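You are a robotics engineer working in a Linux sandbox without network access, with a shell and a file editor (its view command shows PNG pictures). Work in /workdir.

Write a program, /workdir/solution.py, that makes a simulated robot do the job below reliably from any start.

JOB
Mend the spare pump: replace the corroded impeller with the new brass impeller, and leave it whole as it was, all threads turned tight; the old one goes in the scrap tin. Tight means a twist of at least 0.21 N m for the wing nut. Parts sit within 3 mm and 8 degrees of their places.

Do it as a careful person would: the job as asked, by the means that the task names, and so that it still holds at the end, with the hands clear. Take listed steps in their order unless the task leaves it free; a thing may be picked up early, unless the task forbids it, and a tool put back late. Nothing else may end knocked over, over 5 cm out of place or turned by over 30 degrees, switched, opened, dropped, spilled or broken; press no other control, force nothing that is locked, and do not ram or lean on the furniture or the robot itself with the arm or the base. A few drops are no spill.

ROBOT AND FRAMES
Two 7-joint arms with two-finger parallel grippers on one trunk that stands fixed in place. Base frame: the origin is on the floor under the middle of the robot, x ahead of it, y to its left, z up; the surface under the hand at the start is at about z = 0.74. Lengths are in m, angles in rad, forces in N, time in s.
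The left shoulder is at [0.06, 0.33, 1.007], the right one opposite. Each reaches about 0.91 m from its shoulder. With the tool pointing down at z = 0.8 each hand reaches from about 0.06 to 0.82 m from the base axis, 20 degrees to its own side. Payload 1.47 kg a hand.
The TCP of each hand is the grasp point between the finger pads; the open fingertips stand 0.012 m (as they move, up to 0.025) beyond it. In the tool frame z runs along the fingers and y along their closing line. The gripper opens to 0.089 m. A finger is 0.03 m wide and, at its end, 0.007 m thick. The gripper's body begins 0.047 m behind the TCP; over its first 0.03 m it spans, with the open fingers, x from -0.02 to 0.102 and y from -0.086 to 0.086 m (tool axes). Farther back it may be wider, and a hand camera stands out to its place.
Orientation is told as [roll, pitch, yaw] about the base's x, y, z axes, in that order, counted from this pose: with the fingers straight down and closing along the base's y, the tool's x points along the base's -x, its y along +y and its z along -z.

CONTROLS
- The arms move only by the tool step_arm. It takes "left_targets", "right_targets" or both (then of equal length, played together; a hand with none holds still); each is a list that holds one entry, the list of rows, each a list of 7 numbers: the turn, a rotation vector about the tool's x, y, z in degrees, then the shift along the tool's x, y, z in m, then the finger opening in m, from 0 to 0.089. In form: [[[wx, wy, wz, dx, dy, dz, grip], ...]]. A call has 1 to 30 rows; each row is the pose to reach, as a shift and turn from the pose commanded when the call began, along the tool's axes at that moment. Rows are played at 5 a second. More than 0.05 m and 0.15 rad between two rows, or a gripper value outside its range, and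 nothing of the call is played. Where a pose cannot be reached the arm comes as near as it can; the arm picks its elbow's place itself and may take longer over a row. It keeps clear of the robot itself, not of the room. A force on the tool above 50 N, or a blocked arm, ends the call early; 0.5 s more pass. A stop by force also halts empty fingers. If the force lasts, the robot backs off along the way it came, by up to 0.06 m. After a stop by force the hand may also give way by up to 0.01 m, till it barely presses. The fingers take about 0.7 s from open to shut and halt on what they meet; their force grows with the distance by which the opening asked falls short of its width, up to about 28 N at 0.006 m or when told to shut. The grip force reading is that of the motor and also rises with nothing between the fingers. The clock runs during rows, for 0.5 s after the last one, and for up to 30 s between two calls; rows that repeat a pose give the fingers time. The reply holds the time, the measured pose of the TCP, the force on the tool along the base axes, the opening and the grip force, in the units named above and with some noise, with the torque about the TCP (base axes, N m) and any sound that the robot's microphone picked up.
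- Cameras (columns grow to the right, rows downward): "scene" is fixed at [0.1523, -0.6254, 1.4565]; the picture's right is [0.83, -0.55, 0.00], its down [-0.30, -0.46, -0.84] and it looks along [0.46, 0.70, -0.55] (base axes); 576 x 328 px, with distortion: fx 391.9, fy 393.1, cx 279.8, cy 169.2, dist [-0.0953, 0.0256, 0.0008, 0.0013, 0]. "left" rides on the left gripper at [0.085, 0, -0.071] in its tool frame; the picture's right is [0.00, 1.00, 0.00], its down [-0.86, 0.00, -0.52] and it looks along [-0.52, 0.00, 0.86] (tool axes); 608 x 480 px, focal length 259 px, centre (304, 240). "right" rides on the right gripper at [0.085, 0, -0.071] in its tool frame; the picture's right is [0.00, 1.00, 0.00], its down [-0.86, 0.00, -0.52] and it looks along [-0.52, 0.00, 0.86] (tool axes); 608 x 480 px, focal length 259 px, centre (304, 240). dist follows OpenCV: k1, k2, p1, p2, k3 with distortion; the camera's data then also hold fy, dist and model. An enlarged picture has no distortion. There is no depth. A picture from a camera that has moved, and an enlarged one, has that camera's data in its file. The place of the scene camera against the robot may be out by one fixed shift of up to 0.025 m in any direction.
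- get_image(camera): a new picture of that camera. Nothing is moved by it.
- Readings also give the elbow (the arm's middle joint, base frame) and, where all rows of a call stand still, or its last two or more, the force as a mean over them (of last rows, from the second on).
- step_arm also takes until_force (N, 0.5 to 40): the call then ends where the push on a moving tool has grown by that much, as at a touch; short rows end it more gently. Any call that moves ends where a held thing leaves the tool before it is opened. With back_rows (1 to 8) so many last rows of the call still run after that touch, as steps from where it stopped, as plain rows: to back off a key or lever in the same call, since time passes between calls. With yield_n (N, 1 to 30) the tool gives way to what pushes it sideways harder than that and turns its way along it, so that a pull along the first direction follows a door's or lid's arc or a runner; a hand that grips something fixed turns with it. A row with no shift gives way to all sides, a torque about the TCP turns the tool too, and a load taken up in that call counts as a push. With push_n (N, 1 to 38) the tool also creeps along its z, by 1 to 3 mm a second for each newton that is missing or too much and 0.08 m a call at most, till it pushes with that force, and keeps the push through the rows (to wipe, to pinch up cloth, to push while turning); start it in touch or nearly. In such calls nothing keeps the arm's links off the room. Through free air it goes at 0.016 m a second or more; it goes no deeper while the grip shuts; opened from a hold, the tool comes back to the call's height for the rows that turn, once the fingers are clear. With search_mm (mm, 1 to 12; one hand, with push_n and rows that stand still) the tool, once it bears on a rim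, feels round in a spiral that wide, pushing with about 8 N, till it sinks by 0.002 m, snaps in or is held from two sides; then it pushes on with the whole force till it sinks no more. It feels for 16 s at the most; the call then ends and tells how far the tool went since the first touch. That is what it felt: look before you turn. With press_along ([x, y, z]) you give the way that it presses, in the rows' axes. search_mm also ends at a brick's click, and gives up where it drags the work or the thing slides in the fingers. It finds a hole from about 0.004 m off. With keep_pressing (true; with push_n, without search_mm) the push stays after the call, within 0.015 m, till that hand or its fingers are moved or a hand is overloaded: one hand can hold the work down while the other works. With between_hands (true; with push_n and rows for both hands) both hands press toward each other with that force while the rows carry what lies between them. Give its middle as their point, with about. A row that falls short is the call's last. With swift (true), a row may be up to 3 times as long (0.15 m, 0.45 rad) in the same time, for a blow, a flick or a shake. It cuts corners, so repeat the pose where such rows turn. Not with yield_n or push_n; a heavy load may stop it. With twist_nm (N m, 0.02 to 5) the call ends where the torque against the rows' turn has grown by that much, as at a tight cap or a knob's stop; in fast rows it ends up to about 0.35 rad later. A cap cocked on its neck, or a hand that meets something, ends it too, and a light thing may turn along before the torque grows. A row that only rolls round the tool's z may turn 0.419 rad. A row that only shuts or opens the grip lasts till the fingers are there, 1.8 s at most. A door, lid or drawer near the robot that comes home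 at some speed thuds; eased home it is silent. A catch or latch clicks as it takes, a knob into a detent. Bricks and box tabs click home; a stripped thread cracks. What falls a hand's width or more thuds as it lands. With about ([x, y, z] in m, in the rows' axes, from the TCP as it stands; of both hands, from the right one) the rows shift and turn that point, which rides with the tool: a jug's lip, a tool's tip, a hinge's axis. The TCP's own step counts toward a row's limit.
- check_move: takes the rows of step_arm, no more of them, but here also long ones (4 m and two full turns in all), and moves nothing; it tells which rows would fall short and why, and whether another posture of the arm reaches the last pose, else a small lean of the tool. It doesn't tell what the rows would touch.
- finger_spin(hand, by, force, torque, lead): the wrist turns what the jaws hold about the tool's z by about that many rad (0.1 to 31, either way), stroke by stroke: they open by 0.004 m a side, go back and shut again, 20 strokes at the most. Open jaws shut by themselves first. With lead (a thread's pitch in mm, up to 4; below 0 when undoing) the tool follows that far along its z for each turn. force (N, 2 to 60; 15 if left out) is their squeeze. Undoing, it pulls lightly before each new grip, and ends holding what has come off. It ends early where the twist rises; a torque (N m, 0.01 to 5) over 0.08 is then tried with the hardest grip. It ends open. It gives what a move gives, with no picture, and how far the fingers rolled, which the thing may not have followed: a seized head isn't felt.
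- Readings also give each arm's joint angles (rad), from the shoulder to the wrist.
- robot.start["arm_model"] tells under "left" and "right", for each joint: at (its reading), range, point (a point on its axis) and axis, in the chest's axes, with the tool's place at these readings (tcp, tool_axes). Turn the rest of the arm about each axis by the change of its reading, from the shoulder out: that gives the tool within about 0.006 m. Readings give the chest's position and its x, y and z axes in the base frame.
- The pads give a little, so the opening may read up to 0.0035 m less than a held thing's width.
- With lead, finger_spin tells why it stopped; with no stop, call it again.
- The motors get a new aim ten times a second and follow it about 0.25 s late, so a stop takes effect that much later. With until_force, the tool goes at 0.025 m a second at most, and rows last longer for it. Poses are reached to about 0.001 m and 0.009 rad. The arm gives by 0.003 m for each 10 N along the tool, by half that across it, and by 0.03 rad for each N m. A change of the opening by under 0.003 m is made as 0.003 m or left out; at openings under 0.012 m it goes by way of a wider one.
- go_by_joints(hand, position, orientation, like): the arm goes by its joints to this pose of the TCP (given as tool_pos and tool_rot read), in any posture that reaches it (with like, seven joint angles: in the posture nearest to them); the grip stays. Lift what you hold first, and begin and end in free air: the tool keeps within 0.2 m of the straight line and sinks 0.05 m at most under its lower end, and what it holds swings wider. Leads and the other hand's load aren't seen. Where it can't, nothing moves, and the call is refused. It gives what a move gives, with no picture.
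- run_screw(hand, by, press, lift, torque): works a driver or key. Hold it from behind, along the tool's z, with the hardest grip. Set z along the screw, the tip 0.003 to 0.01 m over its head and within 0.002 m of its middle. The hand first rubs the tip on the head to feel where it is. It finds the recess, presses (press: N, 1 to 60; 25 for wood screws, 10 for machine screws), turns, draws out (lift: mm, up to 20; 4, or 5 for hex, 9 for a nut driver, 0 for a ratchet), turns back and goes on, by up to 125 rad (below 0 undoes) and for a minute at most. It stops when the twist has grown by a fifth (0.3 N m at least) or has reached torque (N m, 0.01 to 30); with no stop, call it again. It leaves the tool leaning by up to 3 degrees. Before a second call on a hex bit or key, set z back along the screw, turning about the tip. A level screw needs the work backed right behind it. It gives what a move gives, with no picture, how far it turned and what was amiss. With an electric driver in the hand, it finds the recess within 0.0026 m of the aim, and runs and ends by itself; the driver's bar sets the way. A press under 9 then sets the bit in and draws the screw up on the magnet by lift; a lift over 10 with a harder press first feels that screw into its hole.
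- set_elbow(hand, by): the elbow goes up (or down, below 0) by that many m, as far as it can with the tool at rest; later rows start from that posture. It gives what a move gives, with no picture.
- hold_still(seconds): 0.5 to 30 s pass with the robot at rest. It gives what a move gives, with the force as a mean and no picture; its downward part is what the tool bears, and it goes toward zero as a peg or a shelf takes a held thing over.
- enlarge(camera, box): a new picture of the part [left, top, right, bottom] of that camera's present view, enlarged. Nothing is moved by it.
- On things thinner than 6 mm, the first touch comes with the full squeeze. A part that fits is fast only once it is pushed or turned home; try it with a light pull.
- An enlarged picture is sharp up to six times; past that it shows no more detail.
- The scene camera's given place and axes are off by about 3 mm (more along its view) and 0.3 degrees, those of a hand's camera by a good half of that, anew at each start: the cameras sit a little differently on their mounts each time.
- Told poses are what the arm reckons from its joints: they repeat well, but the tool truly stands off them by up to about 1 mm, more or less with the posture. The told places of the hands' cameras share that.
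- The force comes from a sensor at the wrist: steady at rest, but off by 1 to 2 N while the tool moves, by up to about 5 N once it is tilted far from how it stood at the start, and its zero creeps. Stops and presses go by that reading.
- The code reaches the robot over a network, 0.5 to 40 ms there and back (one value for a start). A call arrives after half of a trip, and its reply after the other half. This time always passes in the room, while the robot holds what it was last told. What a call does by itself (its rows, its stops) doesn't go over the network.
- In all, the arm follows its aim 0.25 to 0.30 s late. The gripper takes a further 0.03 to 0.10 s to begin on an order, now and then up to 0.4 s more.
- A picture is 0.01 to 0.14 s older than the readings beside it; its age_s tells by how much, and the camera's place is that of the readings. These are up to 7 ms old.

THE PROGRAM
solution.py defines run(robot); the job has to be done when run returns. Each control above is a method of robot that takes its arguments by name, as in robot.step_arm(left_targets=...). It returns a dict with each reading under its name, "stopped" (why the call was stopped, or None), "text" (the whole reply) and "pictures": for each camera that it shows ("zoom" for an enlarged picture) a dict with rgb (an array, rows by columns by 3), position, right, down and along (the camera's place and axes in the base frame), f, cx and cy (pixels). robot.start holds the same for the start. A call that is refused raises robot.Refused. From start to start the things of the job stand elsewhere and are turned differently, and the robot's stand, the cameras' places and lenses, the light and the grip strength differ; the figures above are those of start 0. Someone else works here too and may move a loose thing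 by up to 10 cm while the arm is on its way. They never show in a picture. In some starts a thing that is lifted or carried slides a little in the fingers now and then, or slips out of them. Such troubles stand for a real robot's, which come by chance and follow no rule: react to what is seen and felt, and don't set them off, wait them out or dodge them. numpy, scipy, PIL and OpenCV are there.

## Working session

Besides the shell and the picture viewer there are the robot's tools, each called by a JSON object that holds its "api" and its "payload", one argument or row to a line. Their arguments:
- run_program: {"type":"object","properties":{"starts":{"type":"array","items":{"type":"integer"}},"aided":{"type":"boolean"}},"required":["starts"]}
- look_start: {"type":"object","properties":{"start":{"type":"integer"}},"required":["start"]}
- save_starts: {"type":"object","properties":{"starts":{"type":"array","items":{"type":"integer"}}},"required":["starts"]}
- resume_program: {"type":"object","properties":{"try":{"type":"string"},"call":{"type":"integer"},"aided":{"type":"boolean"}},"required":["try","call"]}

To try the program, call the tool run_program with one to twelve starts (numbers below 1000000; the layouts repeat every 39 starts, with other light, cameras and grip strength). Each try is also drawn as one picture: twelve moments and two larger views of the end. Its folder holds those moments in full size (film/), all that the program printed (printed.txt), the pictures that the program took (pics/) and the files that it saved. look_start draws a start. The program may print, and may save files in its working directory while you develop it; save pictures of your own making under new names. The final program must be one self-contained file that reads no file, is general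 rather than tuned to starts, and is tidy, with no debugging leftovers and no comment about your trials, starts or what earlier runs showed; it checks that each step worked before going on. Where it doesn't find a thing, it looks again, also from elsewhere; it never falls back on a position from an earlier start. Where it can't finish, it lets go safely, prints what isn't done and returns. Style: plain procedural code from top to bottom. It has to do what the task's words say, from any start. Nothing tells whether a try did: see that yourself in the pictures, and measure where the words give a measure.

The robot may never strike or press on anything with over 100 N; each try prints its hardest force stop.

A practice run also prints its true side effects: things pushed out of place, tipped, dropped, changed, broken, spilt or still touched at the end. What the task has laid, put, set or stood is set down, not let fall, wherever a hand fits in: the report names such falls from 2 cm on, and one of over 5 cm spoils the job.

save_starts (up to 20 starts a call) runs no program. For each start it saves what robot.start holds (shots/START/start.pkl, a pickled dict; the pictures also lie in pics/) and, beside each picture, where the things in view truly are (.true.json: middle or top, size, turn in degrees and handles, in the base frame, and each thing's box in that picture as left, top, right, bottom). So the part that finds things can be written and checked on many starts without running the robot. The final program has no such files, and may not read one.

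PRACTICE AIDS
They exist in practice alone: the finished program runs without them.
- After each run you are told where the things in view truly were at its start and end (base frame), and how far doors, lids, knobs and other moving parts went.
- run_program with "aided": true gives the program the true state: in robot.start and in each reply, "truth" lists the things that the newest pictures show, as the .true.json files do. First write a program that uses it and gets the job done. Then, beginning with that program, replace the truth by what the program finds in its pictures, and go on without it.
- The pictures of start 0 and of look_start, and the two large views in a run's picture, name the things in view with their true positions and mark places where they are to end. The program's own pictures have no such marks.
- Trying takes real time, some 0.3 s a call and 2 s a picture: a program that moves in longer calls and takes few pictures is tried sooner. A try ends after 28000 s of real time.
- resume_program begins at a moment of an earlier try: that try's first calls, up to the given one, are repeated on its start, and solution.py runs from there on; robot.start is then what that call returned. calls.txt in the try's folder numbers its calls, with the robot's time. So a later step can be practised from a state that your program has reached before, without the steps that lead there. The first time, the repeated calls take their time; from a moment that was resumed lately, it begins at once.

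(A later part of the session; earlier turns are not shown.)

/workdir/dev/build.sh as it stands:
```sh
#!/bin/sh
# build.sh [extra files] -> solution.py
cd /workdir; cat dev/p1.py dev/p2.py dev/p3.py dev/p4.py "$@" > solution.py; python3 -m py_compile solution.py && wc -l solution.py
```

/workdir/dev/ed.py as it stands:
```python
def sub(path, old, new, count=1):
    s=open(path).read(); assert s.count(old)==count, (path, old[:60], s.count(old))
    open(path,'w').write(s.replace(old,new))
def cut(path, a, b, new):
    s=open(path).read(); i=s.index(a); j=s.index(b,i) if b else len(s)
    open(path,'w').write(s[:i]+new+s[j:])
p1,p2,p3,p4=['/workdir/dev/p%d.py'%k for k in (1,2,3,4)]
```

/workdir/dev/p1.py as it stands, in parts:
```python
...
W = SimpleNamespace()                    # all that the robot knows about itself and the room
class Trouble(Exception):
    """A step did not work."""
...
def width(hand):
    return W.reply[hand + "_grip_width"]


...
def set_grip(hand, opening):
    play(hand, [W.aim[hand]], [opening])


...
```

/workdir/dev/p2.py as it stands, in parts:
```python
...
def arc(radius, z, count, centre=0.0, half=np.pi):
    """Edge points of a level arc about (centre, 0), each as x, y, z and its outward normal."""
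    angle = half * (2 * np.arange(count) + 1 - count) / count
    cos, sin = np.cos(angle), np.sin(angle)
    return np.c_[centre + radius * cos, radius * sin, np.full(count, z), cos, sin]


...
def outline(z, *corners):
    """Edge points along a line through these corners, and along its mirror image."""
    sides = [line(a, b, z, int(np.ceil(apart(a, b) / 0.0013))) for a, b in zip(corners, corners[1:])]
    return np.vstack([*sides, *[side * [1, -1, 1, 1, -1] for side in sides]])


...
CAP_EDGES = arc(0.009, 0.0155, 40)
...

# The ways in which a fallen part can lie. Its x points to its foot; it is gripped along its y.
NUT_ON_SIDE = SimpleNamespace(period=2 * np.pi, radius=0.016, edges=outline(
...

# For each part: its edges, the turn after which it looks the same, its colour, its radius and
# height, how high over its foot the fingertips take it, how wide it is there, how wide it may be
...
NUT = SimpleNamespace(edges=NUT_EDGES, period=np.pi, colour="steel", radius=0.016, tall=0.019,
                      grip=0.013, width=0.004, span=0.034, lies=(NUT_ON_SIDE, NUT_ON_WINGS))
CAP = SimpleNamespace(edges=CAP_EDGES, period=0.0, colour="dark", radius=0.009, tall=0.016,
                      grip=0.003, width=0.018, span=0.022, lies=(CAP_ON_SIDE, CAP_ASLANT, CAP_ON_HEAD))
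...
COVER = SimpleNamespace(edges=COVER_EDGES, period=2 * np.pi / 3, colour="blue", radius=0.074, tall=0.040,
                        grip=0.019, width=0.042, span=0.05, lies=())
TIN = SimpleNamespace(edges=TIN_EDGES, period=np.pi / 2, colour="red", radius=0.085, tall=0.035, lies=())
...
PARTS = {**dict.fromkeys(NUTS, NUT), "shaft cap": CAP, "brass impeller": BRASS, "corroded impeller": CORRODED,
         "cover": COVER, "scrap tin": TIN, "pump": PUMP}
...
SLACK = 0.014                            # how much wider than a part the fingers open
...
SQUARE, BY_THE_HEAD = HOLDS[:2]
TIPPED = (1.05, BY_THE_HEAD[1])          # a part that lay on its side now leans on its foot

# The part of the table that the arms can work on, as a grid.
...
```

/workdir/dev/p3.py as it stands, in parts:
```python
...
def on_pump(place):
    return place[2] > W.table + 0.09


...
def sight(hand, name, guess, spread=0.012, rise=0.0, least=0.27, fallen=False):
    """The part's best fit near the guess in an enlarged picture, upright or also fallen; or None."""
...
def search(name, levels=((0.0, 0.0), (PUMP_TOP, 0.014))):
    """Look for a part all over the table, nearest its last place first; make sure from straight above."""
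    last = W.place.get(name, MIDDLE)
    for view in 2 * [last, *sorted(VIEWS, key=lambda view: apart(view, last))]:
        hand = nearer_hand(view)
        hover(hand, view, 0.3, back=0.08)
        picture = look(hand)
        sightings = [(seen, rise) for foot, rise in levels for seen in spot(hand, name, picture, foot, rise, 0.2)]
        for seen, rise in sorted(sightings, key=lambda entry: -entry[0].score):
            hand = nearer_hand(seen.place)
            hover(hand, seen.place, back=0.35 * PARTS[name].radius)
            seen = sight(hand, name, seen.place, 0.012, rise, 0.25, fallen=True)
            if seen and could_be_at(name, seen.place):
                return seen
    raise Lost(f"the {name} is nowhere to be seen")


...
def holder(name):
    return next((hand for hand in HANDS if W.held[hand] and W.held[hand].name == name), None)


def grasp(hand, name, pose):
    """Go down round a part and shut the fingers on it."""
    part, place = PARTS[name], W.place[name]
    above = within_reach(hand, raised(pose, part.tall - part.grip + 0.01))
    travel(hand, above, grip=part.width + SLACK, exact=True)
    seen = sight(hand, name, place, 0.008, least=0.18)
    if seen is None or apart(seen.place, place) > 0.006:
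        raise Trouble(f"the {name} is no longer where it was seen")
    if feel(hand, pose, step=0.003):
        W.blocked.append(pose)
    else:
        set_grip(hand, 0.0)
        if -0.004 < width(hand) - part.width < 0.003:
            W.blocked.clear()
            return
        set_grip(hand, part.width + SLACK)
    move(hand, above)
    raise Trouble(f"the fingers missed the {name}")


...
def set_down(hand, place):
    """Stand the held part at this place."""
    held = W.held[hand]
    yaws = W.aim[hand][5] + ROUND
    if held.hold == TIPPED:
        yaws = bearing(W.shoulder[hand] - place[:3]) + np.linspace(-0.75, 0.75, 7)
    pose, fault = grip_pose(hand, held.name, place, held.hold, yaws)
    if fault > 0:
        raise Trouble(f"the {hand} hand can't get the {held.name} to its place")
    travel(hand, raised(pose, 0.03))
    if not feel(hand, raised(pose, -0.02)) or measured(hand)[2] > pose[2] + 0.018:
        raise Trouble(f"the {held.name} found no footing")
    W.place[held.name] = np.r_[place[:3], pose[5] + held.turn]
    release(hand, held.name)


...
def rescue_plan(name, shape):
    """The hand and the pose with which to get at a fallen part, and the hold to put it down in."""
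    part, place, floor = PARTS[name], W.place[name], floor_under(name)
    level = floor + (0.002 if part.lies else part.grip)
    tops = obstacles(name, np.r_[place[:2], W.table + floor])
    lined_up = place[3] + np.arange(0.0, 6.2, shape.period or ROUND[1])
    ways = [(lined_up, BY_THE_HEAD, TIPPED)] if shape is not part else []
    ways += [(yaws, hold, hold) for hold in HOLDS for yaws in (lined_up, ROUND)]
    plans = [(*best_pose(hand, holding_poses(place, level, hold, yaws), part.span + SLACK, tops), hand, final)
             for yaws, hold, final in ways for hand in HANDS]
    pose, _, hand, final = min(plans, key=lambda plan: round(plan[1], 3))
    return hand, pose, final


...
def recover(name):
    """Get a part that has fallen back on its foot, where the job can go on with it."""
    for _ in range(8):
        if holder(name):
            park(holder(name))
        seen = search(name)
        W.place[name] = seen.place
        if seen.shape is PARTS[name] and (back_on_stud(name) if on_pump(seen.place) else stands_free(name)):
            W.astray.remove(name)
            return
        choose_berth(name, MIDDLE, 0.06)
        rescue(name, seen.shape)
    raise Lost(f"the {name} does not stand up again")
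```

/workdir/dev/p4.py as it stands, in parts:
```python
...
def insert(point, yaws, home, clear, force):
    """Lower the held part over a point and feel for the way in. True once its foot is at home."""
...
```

View /tmp/m.png

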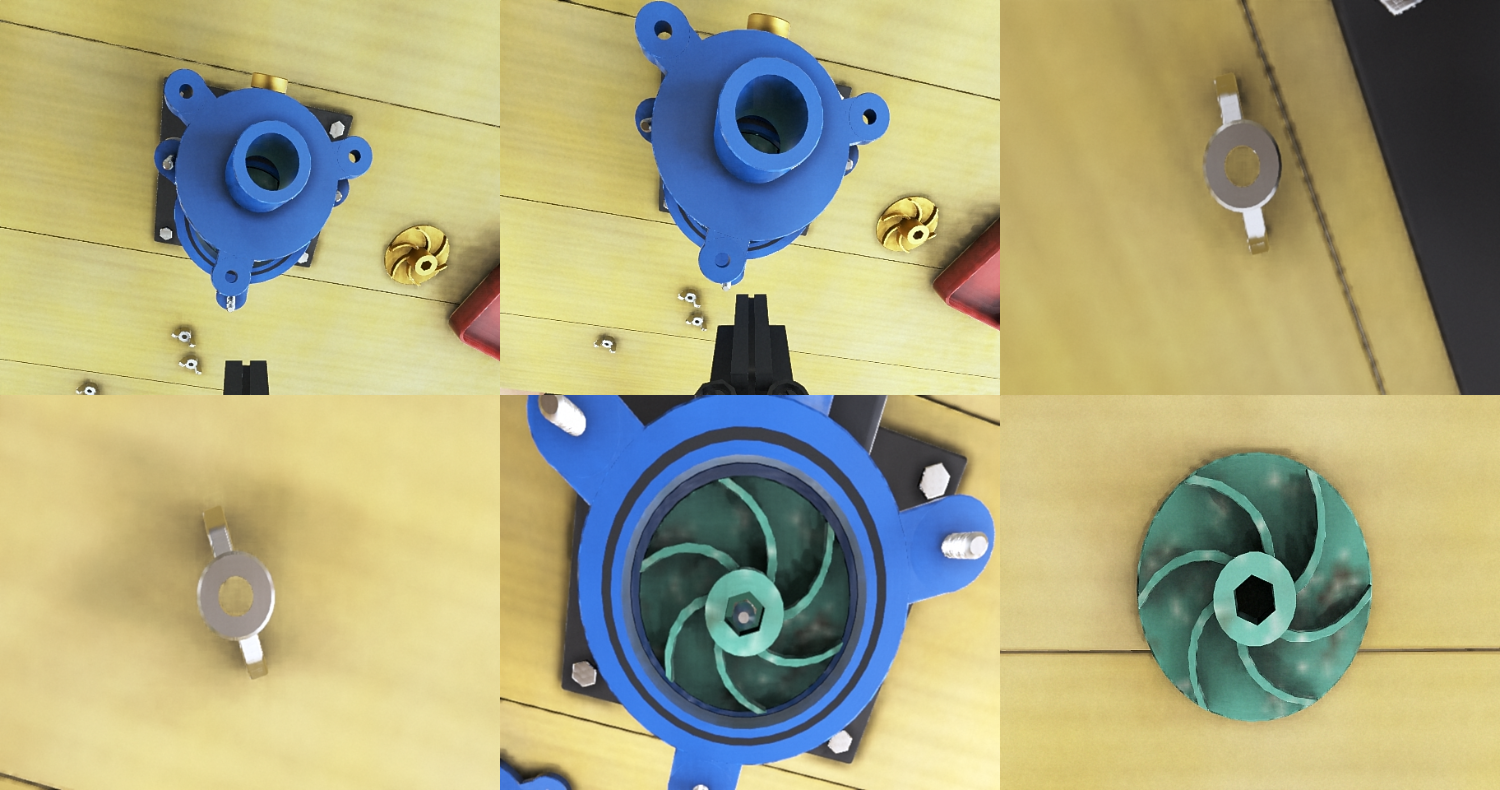

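```bash
cd /workdir; python3 - <<'EOF'
import sys; sys.path.insert(0,'dev')
from ed import *
cut(p2,'# The ways in which a fallen part','# For each part','''# The ways in which a fallen part can lie. Its x points to its foot, it is gripped along its y, and
# the hand's pitch changes by tip to bring it nearer to standing.
MOST_PITCH = 1.05
NUT_ON_SIDE = SimpleNamespace(period=2 * np.pi, radius=0.016, tip=MOST_PITCH, edges=outline(
    0.0075, (0.0095, 0.0), (0.0095, 0.0072), (0.0065, 0.0072), (0.0047, 0.0112), (-0.006, 0.0147),
    (-0.0085, 0.0137), (-0.0095, 0.011), (-0.0083, 0.0084), (-0.0007, 0.006), (-0.0007, 0.0)))
NUT_ON_WINGS = SimpleNamespace(period=2 * np.pi, radius=0.016, tip=0.56, edges=outline(
    0.007, (0.012, 0.0), (0.0113, 0.004), (0.0085, 0.0072), (0.0035, 0.0073), (0.002, 0.0115), (-0.0063, 0.0152),
    (-0.0086, 0.0137), (-0.009, 0.011), (-0.0075, 0.0084), (-0.0015, 0.006), (-0.003, 0.0)))
CAP_ON_SIDE = SimpleNamespace(period=2 * np.pi, radius=0.012, tip=MOST_PITCH, edges=np.vstack([
    outline(0.009, (0.008, 0.0), (0.008, 0.009), (-0.008, 0.009), (-0.008, 0.0)),
    outline(0.016, (-0.0036, 0.0), (-0.0036, 0.007)), outline(0.016, (-0.0048, 0.0), (-0.0048, 0.007))]))
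CAP_ASLANT = SimpleNamespace(period=2 * np.pi, radius=0.012, tip=0.0, edges=outline(
    0.009, (0.0114, 0.0), (0.0108, 0.0045), (0.0092, 0.0078), (0.0069, 0.009), (-0.0069, 0.009),
    (-0.0092, 0.0078), (-0.0108, 0.0045), (-0.0114, 0.0)))
CAP_ON_HEAD = SimpleNamespace(period=0.0, radius=0.009, tip=MOST_PITCH,
                              edges=np.vstack([CAP_EDGES, arc(0.0033, 0.016, 16)]))
COVER_ASLANT = SimpleNamespace(period=0.0, radius=0.021, tip=0.0,
                               edges=np.vstack([arc(0.021, 0.04, 36), arc(0.0145, 0.04, 28)]))

''')
sub(p2,'grip=0.019, width=0.042, span=0.05, lies=())','grip=0.019, width=0.042, span=0.05, lies=(COVER_ASLANT,))')
sub(p2,'''TIPPED = (1.05, BY_THE_HEAD[1])          # a part that lay on its side now leans on its foot
''','')
sub(p3,'if held.hold == TIPPED:','if held.hold[0] == MOST_PITCH:')
sub(p3,'level = floor + (0.002 if part.lies else part.grip)','level = floor + (0.002 if part is NUT or part is CAP else part.grip)')
sub(p3,'ways = [(lined_up, BY_THE_HEAD, TIPPED)] if shape is not part else []','ways = [(lined_up, BY_THE_HEAD, (shape.tip, BY_THE_HEAD[1]))] if shape is not part and shape.tip else []')
sub(p3,'seen = sight(hand, name, seen.place, 0.012, rise, 0.25, fallen=True)','seen = sight(hand, name, seen.place, 0.012, rise, 0.38 if PARTS[name] is CAP else 0.25, fallen=True)')
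sub(p3,'''            return
        set_grip(hand, part.width + SLACK)
''','''            return
        if part is NUT and not on_pump(place) and width(hand) > 0.012:
            W.held[hand] = SimpleNamespace(name=name, hold=(MOST_PITCH, 0.0), turn=0.0)
            W.astray.add(name)
            raise Trouble(f"the {name} stands on its head")
        set_grip(hand, max(part.width, width(hand)) + SLACK)
''')
sub(p3,'    for _ in range(8):\n        if holder(name):','    for _ in range(10):\n        if holder(name):')
EOF
grep -n "fallen=" dev/p3.py | cut -c1-150; dev/build.sh dev/trace.py
```

```text
79:def sight(hand, name, guess, spread=0.012, rise=0.0, least=0.27, fallen=False):
109:    sightings = [sight(hand, name, guess, 0.008 + 0.3 * part.radius, rise, least, fallen=True) for guess in guesses[:6]]
128:            seen = sight(hand, name, seen.place, 0.012, rise, 0.38 if PARTS[name] is CAP else 0.25, fallen=True)
138:    seen = sight(hand, name, last, fallen=not on_pump(last)) or search(name)
1281 solution.py
```

```bash
cd /workdir && ls && wc -l dev/p*.py solution.py && cat dev/p1.py
```

```text
__pycache__
dev
pics
runs
shots
solution.py
start0
   285 dev/p1.py
   239 dev/p2.py
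    91 dev/p2a.py
   353 dev/p3.py
   331 dev/p4.py
    26 dev/plan.py
  1281 solution.py
  2606 total
"""Mend the spare pump: swap the corroded impeller for the brass one and close the pump again.

A hand's pose is written as six numbers: the point between the shut fingertips (x, y, z), the
lean of the tool away from the vertical (a rotation vector's x and y) and its unwrapped yaw.
"""
from types import SimpleNamespace

import cv2
import numpy as np
from scipy.spatial.transform import Rotation

# The robot.
HANDS = ("left", "right")
OTHER = {"left": "right", "right": "left"}
UP = np.array([0.0, 0.0, 1.0])
TOOL_DOWN = np.diag([-1.0, 1.0, -1.0])
TIP = 0.025                              # shut fingertips beyond the TCP
CAMERA = np.array([0.085, 0.0, -0.096])  # a hand's camera from its fingertips, tool axes
WRIST_BACK, WRIST_SIDE = 0.272, 0.076    # the wrist's centre from the fingertips
STRETCH = 0.643                          # longest usable span from shoulder to wrist
ROLL = 2.7                               # usable turn of the wrist either side of its middle
SWING = 2.4                              # usable turn of the shoulder's first joint
ROUND = np.radians(np.arange(0, 360, 15))
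THIRDS = ROUND[::8]
CRUISE = 0.21                            # fingertips' height over the table when travelling
ALOFT = 0.36                             # and when the arm changes its posture

W = SimpleNamespace()                    # all that the robot knows about itself and the room


class Trouble(Exception):
    """A step did not work."""


class Lost(Exception):
    """A part can't be found or got back."""


# ---------------------------------------------------------------- geometry

def heading(angle):
    return np.array([np.cos(angle), np.sin(angle), 0.0])


def bearing(vector):
    return np.arctan2(vector[1], vector[0])


def wrap(angle, period=2 * np.pi):
    return (angle + period / 2) % period - period / 2


def apart(a, b):
    return float(np.hypot(a[0] - b[0], a[1] - b[1]))


def about_z(angle):
    return Rotation.from_rotvec(angle * UP).as_matrix()


def axes(pose):
    return Rotation.from_rotvec([pose[3], pose[4], 0.0]).as_matrix() @ about_z(pose[5]) @ TOOL_DOWN


def pose_at(point, height, yaw, pitch=0.0):
    """A pose at a height over the table; pitch turns the fingers toward the camera's side."""
    return np.array([point[0], point[1], W.table + height,
                     -pitch * np.sin(yaw), pitch * np.cos(yaw), yaw])


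def raised(pose, by):
    return pose + [0.0, 0.0, by, 0.0, 0.0, 0.0]


def turned(pose, by):
    return pose + [0.0, 0.0, 0.0, 0.0, 0.0, by]


def stretch(hand, pose):
    along = axes(pose)[:, 2]
    span = pose[:3] - WRIST_BACK * along - W.shoulder[hand]
    return np.hypot(span @ along, np.linalg.norm(np.cross(span, along)) - WRIST_SIDE)


def within_reach(hand, pose, limit=STRETCH):
    """The pose, leaned outward by as little as the arm needs to get there."""
    pose = np.array(pose)
    outward = heading(bearing(pose[:3] - W.shoulder[hand]) - np.pi / 2)[:2]
    for _ in range(250):
        if stretch(hand, pose) <= limit:
            break
        pose[3:5] += 0.004 * outward
    return pose


def easy_yaw(hand, point):
    """The yaw at which the wrist, over this point, is in the middle of its range."""
    now = measured(hand)
    roll = W.reply[hand + "_joint angles"][6] * W.roll_sense[hand]
    swing = bearing(point[:2] - W.shoulder[hand][:2]) - bearing(now[:3] - W.shoulder[hand])
    return now[5] - roll + swing


# ---------------------------------------------------------------- readings and moves

def measured(hand):
    tool = Rotation.from_euler("xyz", W.reply[hand + "_tool_rot"]).as_matrix() @ TOOL_DOWN
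    axis = np.cross(-UP, tool[:, 2])
    lean = axis / np.sinc(np.arctan2(np.linalg.norm(axis), -tool[2, 2]) / np.pi)
    yaw = bearing((Rotation.from_rotvec(-lean).as_matrix() @ tool @ TOOL_DOWN)[:, 0])
    near = W.aim[hand][5]
    return np.r_[W.reply[hand + "_tool_pos"] + TIP * tool[:, 2], lean[:2], near + wrap(yaw - near)]


def height(hand):
    return measured(hand)[2] - W.table


def width(hand):
    return W.reply[hand + "_grip_width"]


def push(hand):
    return W.reply[hand + "_force"][2]


def twist(hand):
    return W.reply[hand + "_moment"][2]


def play(hand, poses, grips=None, **options):
    """One step_arm call through these poses. Returns why it stopped early, or None."""
    grips = grips or [W.grip[hand]] * len(poses)
    start = W.aim[hand]
    tool = axes(start)
    rows = []
    for pose, grip in zip(poses, grips):
        goal = axes(pose)
        turn = Rotation.from_matrix(tool.T @ goal).as_rotvec()
        if turn[2] * (pose[5] - start[5]) > np.pi:
            turn *= 1 - 2 * np.pi / np.linalg.norm(turn)
        shift = tool.T @ (pose[:3] - TIP * goal[:, 2] - start[:3] + TIP * tool[:, 2])
        rows.append([float(v) for v in (*np.degrees(turn), *shift, grip)])
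    W.reply = W.robot.step_arm(**{hand + "_targets": [rows]}, **options)
    W.grip[hand] = grips[-1]
    stopped = W.reply["stopped"]
    W.aim[hand] = (start + poses[-1]) / 2 if stopped else np.array(poses[-1])
    if stopped and "on the row's line" in stopped:
        way = poses[-1] - start
        W.aim[hand] = start + way * ((measured(hand) - start)[:3] @ way[:3]) / (way[:3] @ way[:3] + 1e-12)
    elif stopped or "push_n" in options:
        W.aim[hand] = measured(hand)
    if W.held[hand] and (width(hand) < 0.002 or "left the tool" in (stopped or "")):
        lost, W.held[hand] = W.held[hand].name, None
        W.place[lost] = np.r_[measured(hand)[:2], W.table, W.place[lost][3]]
        W.astray.add(lost)
        raise Trouble(f"the {lost} slipped out of the fingers")
    return stopped


def between(a, b, step):
    """Evenly spaced poses from a (left out) to b."""
    angle = np.linalg.norm(b[3:5] - a[3:5]) + abs(b[5] - a[5])
    length = np.linalg.norm(b[:3] - a[:3]) + TIP * np.linalg.norm(b[3:5] - a[3:5])
    count = int(max(1, np.ceil(length / step), np.ceil(angle / 0.14)))
    return [a + (b - a) * k / count for k in range(1, count + 1)]


def move(hand, pose, grip=None, rest=0):
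    """Go through free air along a straight line; rest is a number of rows to stand still for."""
    poses = between(W.aim[hand], pose, 0.035 if W.held[hand] else 0.048) + [pose] * rest
    if grip is not None:
        W.grip[hand] = grip
    while poses:
        count = min(len(poses), 30)
        while abs(poses[count - 1][5] - W.aim[hand][5]) > 3.0:
            count -= 1
        stopped = play(hand, poses[:count])
        if stopped:
            raise Trouble(f"the {hand} arm was stopped on its way: {stopped}")
        poses = poses[count:]


def settle(hand, pose, tolerance):
    """Correct the last millimetres in free air, by the arm's own reading."""
    for _ in range(3):
        error = measured(hand) - pose
        if np.linalg.norm(error[:3]) < tolerance and np.linalg.norm(error[3:]) < 4 * tolerance + 0.009:
            return
        W.aim[hand] = W.aim[hand] + error * (1.0 if np.linalg.norm(error[:3]) > 0.0015 else 0.5)
        move(hand, pose, rest=2)
    if np.linalg.norm(measured(hand)[:3] - pose[:3]) > 0.005:
        raise Trouble(f"the {hand} arm did not get to its pose")


def at_least(hand, pose, level):
    """The pose, raised if need be to this height over the table."""
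    return within_reach(hand, raised(pose, max(0.0, W.table + level - pose[2])))


def unwind(hand):
    """Bring the arm back into its plain posture, aloft and in easy reach."""
    outward = bearing(W.aim[hand][:3] - W.shoulder[hand])
    for span in (0.5, 0.45, 0.4):
        pose = pose_at(W.shoulder[hand] + span * heading(outward), ALOFT, W.aim[hand][5])
        move(hand, pose)
        try:
            return unfold(hand, pose, [0.0, 0.3, 0.0, 1.4, 0.0, 1.7, float(W.reply[hand + "_joint angles"][6])])
        except W.robot.Refused:
            continue


def travel(hand, pose, grip=None, exact=False):
    """Up to the cruising height, across, and down to the pose."""
    start = W.aim[hand]
    if apart(start, pose) > 0.015 or np.linalg.norm(pose[3:] - start[3:]) > 0.1:
        if start[2] < W.table + CRUISE - 0.001:
            move(hand, at_least(hand, start, CRUISE))
        above = at_least(hand, pose, CRUISE)
        move(hand, above, grip=grip)
        if abs(W.reply[hand + "_joint angles"][0]) > SWING:
            unwind(hand)
            move(hand, above)
        settle(hand, above, 0.004)
    if exact or grip not in (None, W.grip[hand]) or not np.allclose(pose, W.aim[hand], atol=0.0005):
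        move(hand, pose, grip=grip, rest=2 if exact else 1)
        settle(hand, pose, 0.001 if exact else 0.004)


def set_grip(hand, opening):
    play(hand, [W.aim[hand]], [opening])


def feel(hand, goal, force=4.0, step=0.002):
    """Go slowly to a pose. True if something resisted with that force on the way."""
    step = max(step, np.linalg.norm(goal[:3] - W.aim[hand][:3]) / 25)
    return bool(play(hand, between(W.aim[hand], goal, step), until_force=force))


def over(hand, rise):
    """The pose that lies this much over the present one."""
    return within_reach(hand, raised(W.aim[hand], rise))


def unfold(hand, pose, like):
    """Go to a pose by the joints, into a posture that leaves them room all over the table."""
    tool = axes(pose)
    W.reply = W.robot.go_by_joints(hand=hand, position=(pose[:3] - TIP * tool[:, 2]).tolist(), like=like,
                                   orientation=Rotation.from_matrix(tool @ TOOL_DOWN).as_euler("xyz").tolist())
    W.aim[hand] = pose


def rest_pose(hand):
    point = W.shoulder[hand] + [0.30, 0.05 * np.sign(W.shoulder[hand][1]), 0.0]
    return pose_at(point, 0.32, np.pi)


def retire(hand):
    """Take a hand up and to its own side, out of the other's way."""
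    pose = rest_pose(hand)
    if apart(W.aim[hand], pose) > 0.02:
        easy = easy_yaw(hand, pose)
        travel(hand, np.r_[pose[:5], easy + wrap(pose[5] - easy)])


def wake(robot):
    W.robot, W.reply = robot, robot.start
    W.table = 0.74
    W.aim = {hand: np.zeros(6) for hand in HANDS}
    W.aim = {hand: measured(hand) for hand in HANDS}
    W.grip = {hand: 0.089 for hand in HANDS}
    W.held = {hand: None for hand in HANDS}
    W.camera_shift = {hand: np.zeros(3) for hand in HANDS}
    W.place, W.berth, W.seat, W.clutter = {}, {}, {}, np.zeros((0, 3))
    W.free_push = W.free_twist = 0.0
    W.astray, W.blocked = set(), []
    W.shoulder, W.roll_sense, W.view = {}, {}, {}
    for hand in HANDS:
        picture = robot.start["pictures"][hand]
        W.view[hand] = SimpleNamespace(f=picture["f"], centre=np.array([picture["cx"], picture["cy"]]),
                                       size=np.array(picture["rgb"].shape[1::-1]))
        model = robot.start["arm_model"][hand]
        W.shoulder[hand] = robot.start["chest position"] + np.array(model["point"][0])
        W.roll_sense[hand] = -np.sign(np.dot(model["axis"][6], np.array(model["tool_axes"])[:, 2]))
```

```bash
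cd /workdir && cat dev/p2.py
```

```text
# ---------------------------------------------------------------- the parts

def arc(radius, z, count, centre=0.0, half=np.pi):
    """Edge points of a level arc about (centre, 0), each as x, y, z and its outward normal."""
    angle = half * (2 * np.arange(count) + 1 - count) / count
    cos, sin = np.cos(angle), np.sin(angle)
    return np.c_[centre + radius * cos, radius * sin, np.full(count, z), cos, sin]


def line(a, b, z, count):
    a, b = np.array(a), np.array(b)
    points = a + (b - a) * (np.arange(count)[:, None] + 0.5) / count
    normal = np.array([b[1] - a[1], a[0] - b[0]]) / np.linalg.norm(b - a)
    return np.c_[points, np.full(count, z), np.tile(normal, (count, 1))]


def outline(z, *corners):
    """Edge points along a line through these corners, and along its mirror image."""
    sides = [line(a, b, z, int(np.ceil(apart(a, b) / 0.0013))) for a, b in zip(corners, corners[1:])]
    return np.vstack([*sides, *[side * [1, -1, 1, 1, -1] for side in sides]])


def spun(copies, *edges, first=0.0):
    """The edges repeated evenly round the middle."""
    edges = np.vstack(edges)
    turns = [about_z(first + 2 * np.pi * k / copies) for k in range(copies)]
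    return np.vstack([np.c_[edges[:, :3] @ turn.T, edges[:, 3:] @ turn[:2, :2].T] for turn in turns])


NUT_EDGES = np.vstack([
    arc(0.0033, 0.010, 12), spun(2, arc(0.0074, 0.009, 12, half=1.1), first=np.pi / 2),
    spun(2, line((0.0085, 0.002), (0.0155, 0.002), 0.016, 6), line((0.0085, -0.002), (0.0155, -0.002), 0.016, 6),
         line((0.0155, -0.0015), (0.0155, 0.0015), 0.016, 3))])
CAP_EDGES = arc(0.009, 0.0155, 40)
IMPELLER_EDGES = np.vstack([
    arc(0.034, 0.003, 48), arc(0.011, 0.028, 24), spun(6, line((0.006, 0.0), (0.003, 0.0052), 0.028, 5))])
COVER_EDGES = np.vstack([
    arc(0.021, 0.040, 24), arc(0.0145, 0.040, 18), spun(3, arc(0.050, 0.008, 12, half=0.7), first=np.pi / 3),
    spun(3, arc(0.012, 0.008, 12, 0.062, 1.6), line((0.052, 0.012), (0.062, 0.012), 0.008, 4),
         line((0.052, -0.012), (0.062, -0.012), 0.008, 4))])
TIN_EDGES = spun(4, line((0.065, -0.05), (0.065, 0.05), 0.035, 20))
PUMP_EDGES = np.vstack([
    arc(0.056, 0.134, 48), arc(0.060, 0.090, 48), spun(3, arc(0.012, 0.146, 16, 0.062)),
    outline(0.119, (-0.056, 0.011), (-0.092, 0.011)), line((-0.092, 0.0), (-0.056, 0.0), 0.128, 12),
    outline(0.085, (-0.05, 0.024), (-0.075, 0.024), (-0.075, 0.0)),
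    outline(0.008, (0.08, 0.0), (0.08, 0.085), (-0.08, 0.085), (-0.08, 0.0)),
    spun(4, arc(0.007, 0.013, 12, 0.096), first=np.pi / 4)])

# The ways in which a fallen part can lie. Its x points to its foot, it is gripped along its y, and
# the hand's pitch changes by tip to bring it nearer to standing.
MOST_PITCH = 1.05
NUT_ON_SIDE = SimpleNamespace(period=2 * np.pi, radius=0.016, tip=MOST_PITCH, edges=outline(
    0.0075, (0.0095, 0.0), (0.0095, 0.0072), (0.0065, 0.0072), (0.0047, 0.0112), (-0.006, 0.0147),
    (-0.0085, 0.0137), (-0.0095, 0.011), (-0.0083, 0.0084), (-0.0007, 0.006), (-0.0007, 0.0)))
NUT_ON_WINGS = SimpleNamespace(period=2 * np.pi, radius=0.016, tip=0.56, edges=outline(
    0.007, (0.012, 0.0), (0.0113, 0.004), (0.0085, 0.0072), (0.0035, 0.0073), (0.002, 0.0115), (-0.0063, 0.0152),
    (-0.0086, 0.0137), (-0.009, 0.011), (-0.0075, 0.0084), (-0.0015, 0.006), (-0.003, 0.0)))
CAP_ON_SIDE = SimpleNamespace(period=2 * np.pi, radius=0.012, tip=MOST_PITCH, edges=np.vstack([
    outline(0.009, (0.008, 0.0), (0.008, 0.009), (-0.008, 0.009), (-0.008, 0.0)),
    outline(0.016, (-0.0036, 0.0), (-0.0036, 0.007)), outline(0.016, (-0.0048, 0.0), (-0.0048, 0.007))]))
CAP_ASLANT = SimpleNamespace(period=2 * np.pi, radius=0.012, tip=0.0, edges=outline(
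    0.009, (0.0114, 0.0), (0.0108, 0.0045), (0.0092, 0.0078), (0.0069, 0.009), (-0.0069, 0.009),
    (-0.0092, 0.0078), (-0.0108, 0.0045), (-0.0114, 0.0)))
CAP_ON_HEAD = SimpleNamespace(period=0.0, radius=0.009, tip=MOST_PITCH,
                              edges=np.vstack([CAP_EDGES, arc(0.0033, 0.016, 16)]))
COVER_ASLANT = SimpleNamespace(period=0.0, radius=0.021, tip=0.0,
                               edges=np.vstack([arc(0.021, 0.04, 36), arc(0.0145, 0.04, 28)]))

# For each part: its edges, the turn after which it looks the same, its colour, its radius and
# height, how high over its foot the fingertips take it, how wide it is there, how wide it may be
# once it has fallen, and how it may then lie.
NUT = SimpleNamespace(edges=NUT_EDGES, period=np.pi, colour="steel", radius=0.016, tall=0.019,
                      grip=0.013, width=0.004, span=0.034, lies=(NUT_ON_SIDE, NUT_ON_WINGS))
CAP = SimpleNamespace(edges=CAP_EDGES, period=0.0, colour="dark", radius=0.009, tall=0.016,
                      grip=0.003, width=0.018, span=0.022, lies=(CAP_ON_SIDE, CAP_ASLANT, CAP_ON_HEAD))
BRASS = SimpleNamespace(edges=IMPELLER_EDGES, period=np.pi / 3, colour="brass", radius=0.034, tall=0.028,
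                        grip=0.012, width=0.022, span=0.03, lies=())
CORRODED = SimpleNamespace(**{**vars(BRASS), "colour": "green"})
COVER = SimpleNamespace(edges=COVER_EDGES, period=2 * np.pi / 3, colour="blue", radius=0.074, tall=0.040,
                        grip=0.019, width=0.042, span=0.05, lies=(COVER_ASLANT,))
TIN = SimpleNamespace(edges=TIN_EDGES, period=np.pi / 2, colour="red", radius=0.085, tall=0.035, lies=())
PUMP = SimpleNamespace(edges=PUMP_EDGES, period=0.0, radius=0.12)
NUTS = ("first wing nut", "second wing nut", "third wing nut")
PARTS = {**dict.fromkeys(NUTS, NUT), "shaft cap": CAP, "brass impeller": BRASS, "corroded impeller": CORRODED,
         "cover": COVER, "scrap tin": TIN, "pump": PUMP}

# Heights of the parts' feet over the table when they are in place, and of the studs' tips.
IMPELLER_SEAT, COVER_SEAT, NUT_SEAT, CAP_SEAT, TIN_FLOOR = 0.112, 0.126, 0.134, 0.140, 0.004
PUMP_TOP, STUD_TIP, STUD_CIRCLE, PITCH = 0.13, 0.146, 0.062, 0.001
TIGHT = 0.21                             # N m
SLACK = 0.014                            # how much wider than a part the fingers open
WING_ROOM = 0.04                         # the opening that clears a wing nut's wings

# Ways to hold a part: the hand's pitch, and how far the part is from the middle of the pads.
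# Only the first is fit for putting a part in; the others serve to get it out of a tight spot.
HOLDS = [(pitch, offset) for pitch in (0.0, 0.12, -0.12, 0.24, -0.24, 0.36, -0.36, 0.48, 0.6)
         for offset in (0.0, -0.008, 0.008)]
SQUARE, BY_THE_HEAD = HOLDS[:2]

# The part of the table that the arms can work on, as a grid.
CELL = 0.002
GRID = np.dstack(np.meshgrid(np.arange(0.22, 0.96, CELL), np.arange(-0.54, 0.8, CELL), [0.0]))
MIDDLE = np.array([0.45, 0.0])           # where both hands reach with ease
BESIDE = np.array([-0.17, 0.14])         # from the pump to where its parts wait
VIEWS = [(x, y) for x in (0.36, 0.58, 0.8) for y in (-0.35, -0.1, 0.15, 0.4, 0.63)]


# ---------------------------------------------------------------- seeing

def project(picture, points):
    """The column and the row at which points show."""
    offset = points - picture["position"]
    depth = np.maximum(offset @ picture["along"], 0.01)
    return (picture["cx"] + picture["f"] * (offset @ picture["right"]) / depth,
            picture["cy"] + picture["f"] * (offset @ picture["down"]) / depth)


def sample(picture, image, points):
    """The image's values at a grid of points; not a number outside the picture."""
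    columns, rows = project(picture, points)
    return cv2.remap(image, np.float32(columns - 0.5), np.float32(rows - 0.5), cv2.INTER_LINEAR,
                     borderMode=cv2.BORDER_CONSTANT, borderValue=(np.nan,) * 3)


def edge_scores(picture, image, edges, places, gap):
    """For each place (x, y, z, yaw), how well the picture has edges where the shape has them."""
    cos, sin = np.cos(places[:, 3:]), np.sin(places[:, 3:])
    x, y, z, nx, ny = edges.T
    points = places[:, None, :3] + np.dstack([cos * x - sin * y, sin * x + cos * y, 0 * cos + z])
    across = gap * np.dstack([cos * nx - sin * ny, sin * nx + cos * ny, 0 * cos * z])
    steps = []
    for way in (across, across[..., [1, 0, 2]] * [1, -1, 0]):
        step = sample(picture, image, points + way) - sample(picture, image, points - way)
        step = np.sqrt(np.sum(step * step, axis=-1))
        steps.append(step / (step + 0.25))
    seen = np.maximum(np.isfinite(steps[0] - steps[1]).sum(axis=1), 0.7 * len(edges))
    return np.nansum(steps[0] - steps[1], axis=1) / seen


def fit(picture, part, guess, spread, rise=0.0):
    """The place near the guess at which a part's shape best fits the picture, and how well it does."""
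    image = np.log(np.float32(picture["rgb"]) + 20)
    scale = picture["f"] / ((guess[:3] - picture["position"]) @ picture["along"])
    best, step = np.array(guess, float), min(0.003, part.radius / 8)
    ranges = np.array([spread, spread, rise, part.period / 2])
    while step > 0.0001:
        gap = max(step, 0.0005, 1.2 / scale)
        blurred = cv2.GaussianBlur(image, (0, 0), 0.55 * gap * scale)
        steps = np.array([step, step, 1.5 * step, step / part.radius])
        for reach in (ranges, [0.0, 0.0, 0.0, part.period / 2]):
            offsets = np.meshgrid(*[s * np.arange(-n, n + 1) for s, n in zip(steps, np.ceil(reach / steps))])
            places = best + np.stack(offsets, axis=-1).reshape(-1, 4)
            scores = np.concatenate([edge_scores(picture, blurred, part.edges, chunk, gap)
                                     for chunk in np.array_split(places, len(places) // 2000 + 1)])
            best = places[np.argmax(scores)]
        ranges = np.where(ranges > 0, 1.49 * steps, 0.0)
        step /= 2
    best[3] = guess[3] + wrap(best[3] - guess[3], part.period or 1.0)
    return SimpleNamespace(place=best, score=scores.max(), shape=part)


def look(hand, point=None, radius=0.0):
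    """A picture from a hand's camera; with a point, enlarged round it (None if it is out of view)."""
    if point is None:
        picture = W.robot.get_image(camera=hand)["pictures"][hand]
    else:
        view = W.view[hand]
        pose = measured(hand)
        offset = axes(pose).T @ (point[:3] - pose[:3]) - CAMERA
        depth = offset @ [-0.52, 0.0, 0.854]
        centre = view.centre + view.f * np.array([offset[1], offset @ [-0.854, 0.0, -0.52]]) / max(depth, 0.01)
        if np.any(centre < 10) or np.any(centre > view.size - 10):
            return None
        half = view.size * np.clip(1.2 * radius * view.f / depth / view.size[1], 1 / 12, 1 / 2)
        centre = np.clip(centre, half, view.size - half)
        box = [int(v) for v in (*(centre - half), *(centre + half))]
        picture = W.robot.enlarge(camera=hand, box=box)["pictures"]["zoom"]
    return {**picture, "position": picture["position"] + axes(measured(hand)) @ W.camera_shift[hand]}


def colour_mask(picture, colour):
    """Where the picture has a colour, judged against the table's wood."""
    red, green, blue = np.log(np.float32(cv2.GaussianBlur(picture["rgb"], (0, 0), 0.7)) + 10).transpose(2, 0, 1)
    tones = np.dstack([red - green, green - blue, green])
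    wood = (tones[..., 1] > 0.15) & (np.abs(tones[..., 0]) < 0.3) & (green > 4.2)
    warm, yellow, light = (tones - np.median(tones[wood], axis=0)).transpose(2, 0, 1)
    grey = (np.abs(warm + 0.07) < 0.2) & (yellow < -0.22) & (yellow > -0.75)
    return np.float32({
        "wood": (np.abs(warm - 0.02) < 0.14) & (np.abs(yellow) < 0.22) & (light > -0.65),
        "brass": (warm + yellow > 0.27) & (yellow > 0.08),
        "red": (warm > 0.33) & (yellow < -0.15),
        "blue": (warm < -0.3) & (yellow < -0.7),
        "green": (warm < -0.22) & (yellow > -0.6),
        "dark": grey & (light < -0.7),
        "steel": grey & (light > -0.9),
        "white": grey & (light > -0.45),
    }[colour])


def table_map(picture, colour, height):
    """A colour's mask as it lies on a level plane over the table; 0 where it isn't in view."""
    mask = colour_mask(picture, colour)
    return np.nan_to_num(sample(picture, mask, GRID + (W.table + height) * UP))


def disc_mean(image, radius):
    size = 2 * int(radius / CELL) + 1
    disc = np.float32(cv2.getStructuringElement(cv2.MORPH_ELLIPSE, (size, size)))
    return cv2.filter2D(image, -1, disc / disc.sum())


def patches(picture, part, foot):
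    """Places where a patch of the part's colour and size shows, the clearest first."""
    mask = table_map(picture, part.colour, foot + part.tall / 3)
    clearness = 1.3 * disc_mean(mask, 0.8 * part.radius) - 1.8 * disc_mean(mask, 1.7 * part.radius)
    clearness[np.linalg.norm(GRID[..., :2] - picture["position"][:2], axis=-1) > 0.17 + 14 * part.radius] = 0
    places = []
    while len(places) < 30 and clearness.max() > 0.08:
        peak = point = GRID[np.unravel_index(np.argmax(clearness), clearness.shape)]
        for _ in range(2):
            near = np.linalg.norm(GRID - point, axis=-1) < 1.1 * part.radius
            point = np.average(GRID[near], axis=0, weights=mask[near] + 1e-6)
        places.append(np.array([point[0], point[1], W.table + foot, 0.0]))
        clearness[np.linalg.norm(GRID - peak, axis=-1) < 0.01 + part.radius] = 0
    return places


def note_clutter(picture):
    """Take large pale things, such as the leaflet, for obstacles that rise steeply from their edges."""
    pale = np.uint8(disc_mean(table_map(picture, "white", 0.0), 0.002) > 0.7)
    filled = np.zeros_like(pale)
    for contour in cv2.findContours(pale, cv2.RETR_EXTERNAL, cv2.CHAIN_APPROX_SIMPLE)[0]:
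        if cv2.contourArea(contour) * CELL ** 2 > 0.002:
            cv2.fillConvexPoly(filled, cv2.convexHull(contour), 1)
    depth = CELL * cv2.distanceTransform(filled, cv2.DIST_L2, 3)[::7, ::7]
    tops = GRID[::7, ::7] + (W.table + np.minimum(3.5 * depth, 0.28))[..., None] * UP
    W.clutter = tops[(depth > 0) & (depth < 0.12)]
```

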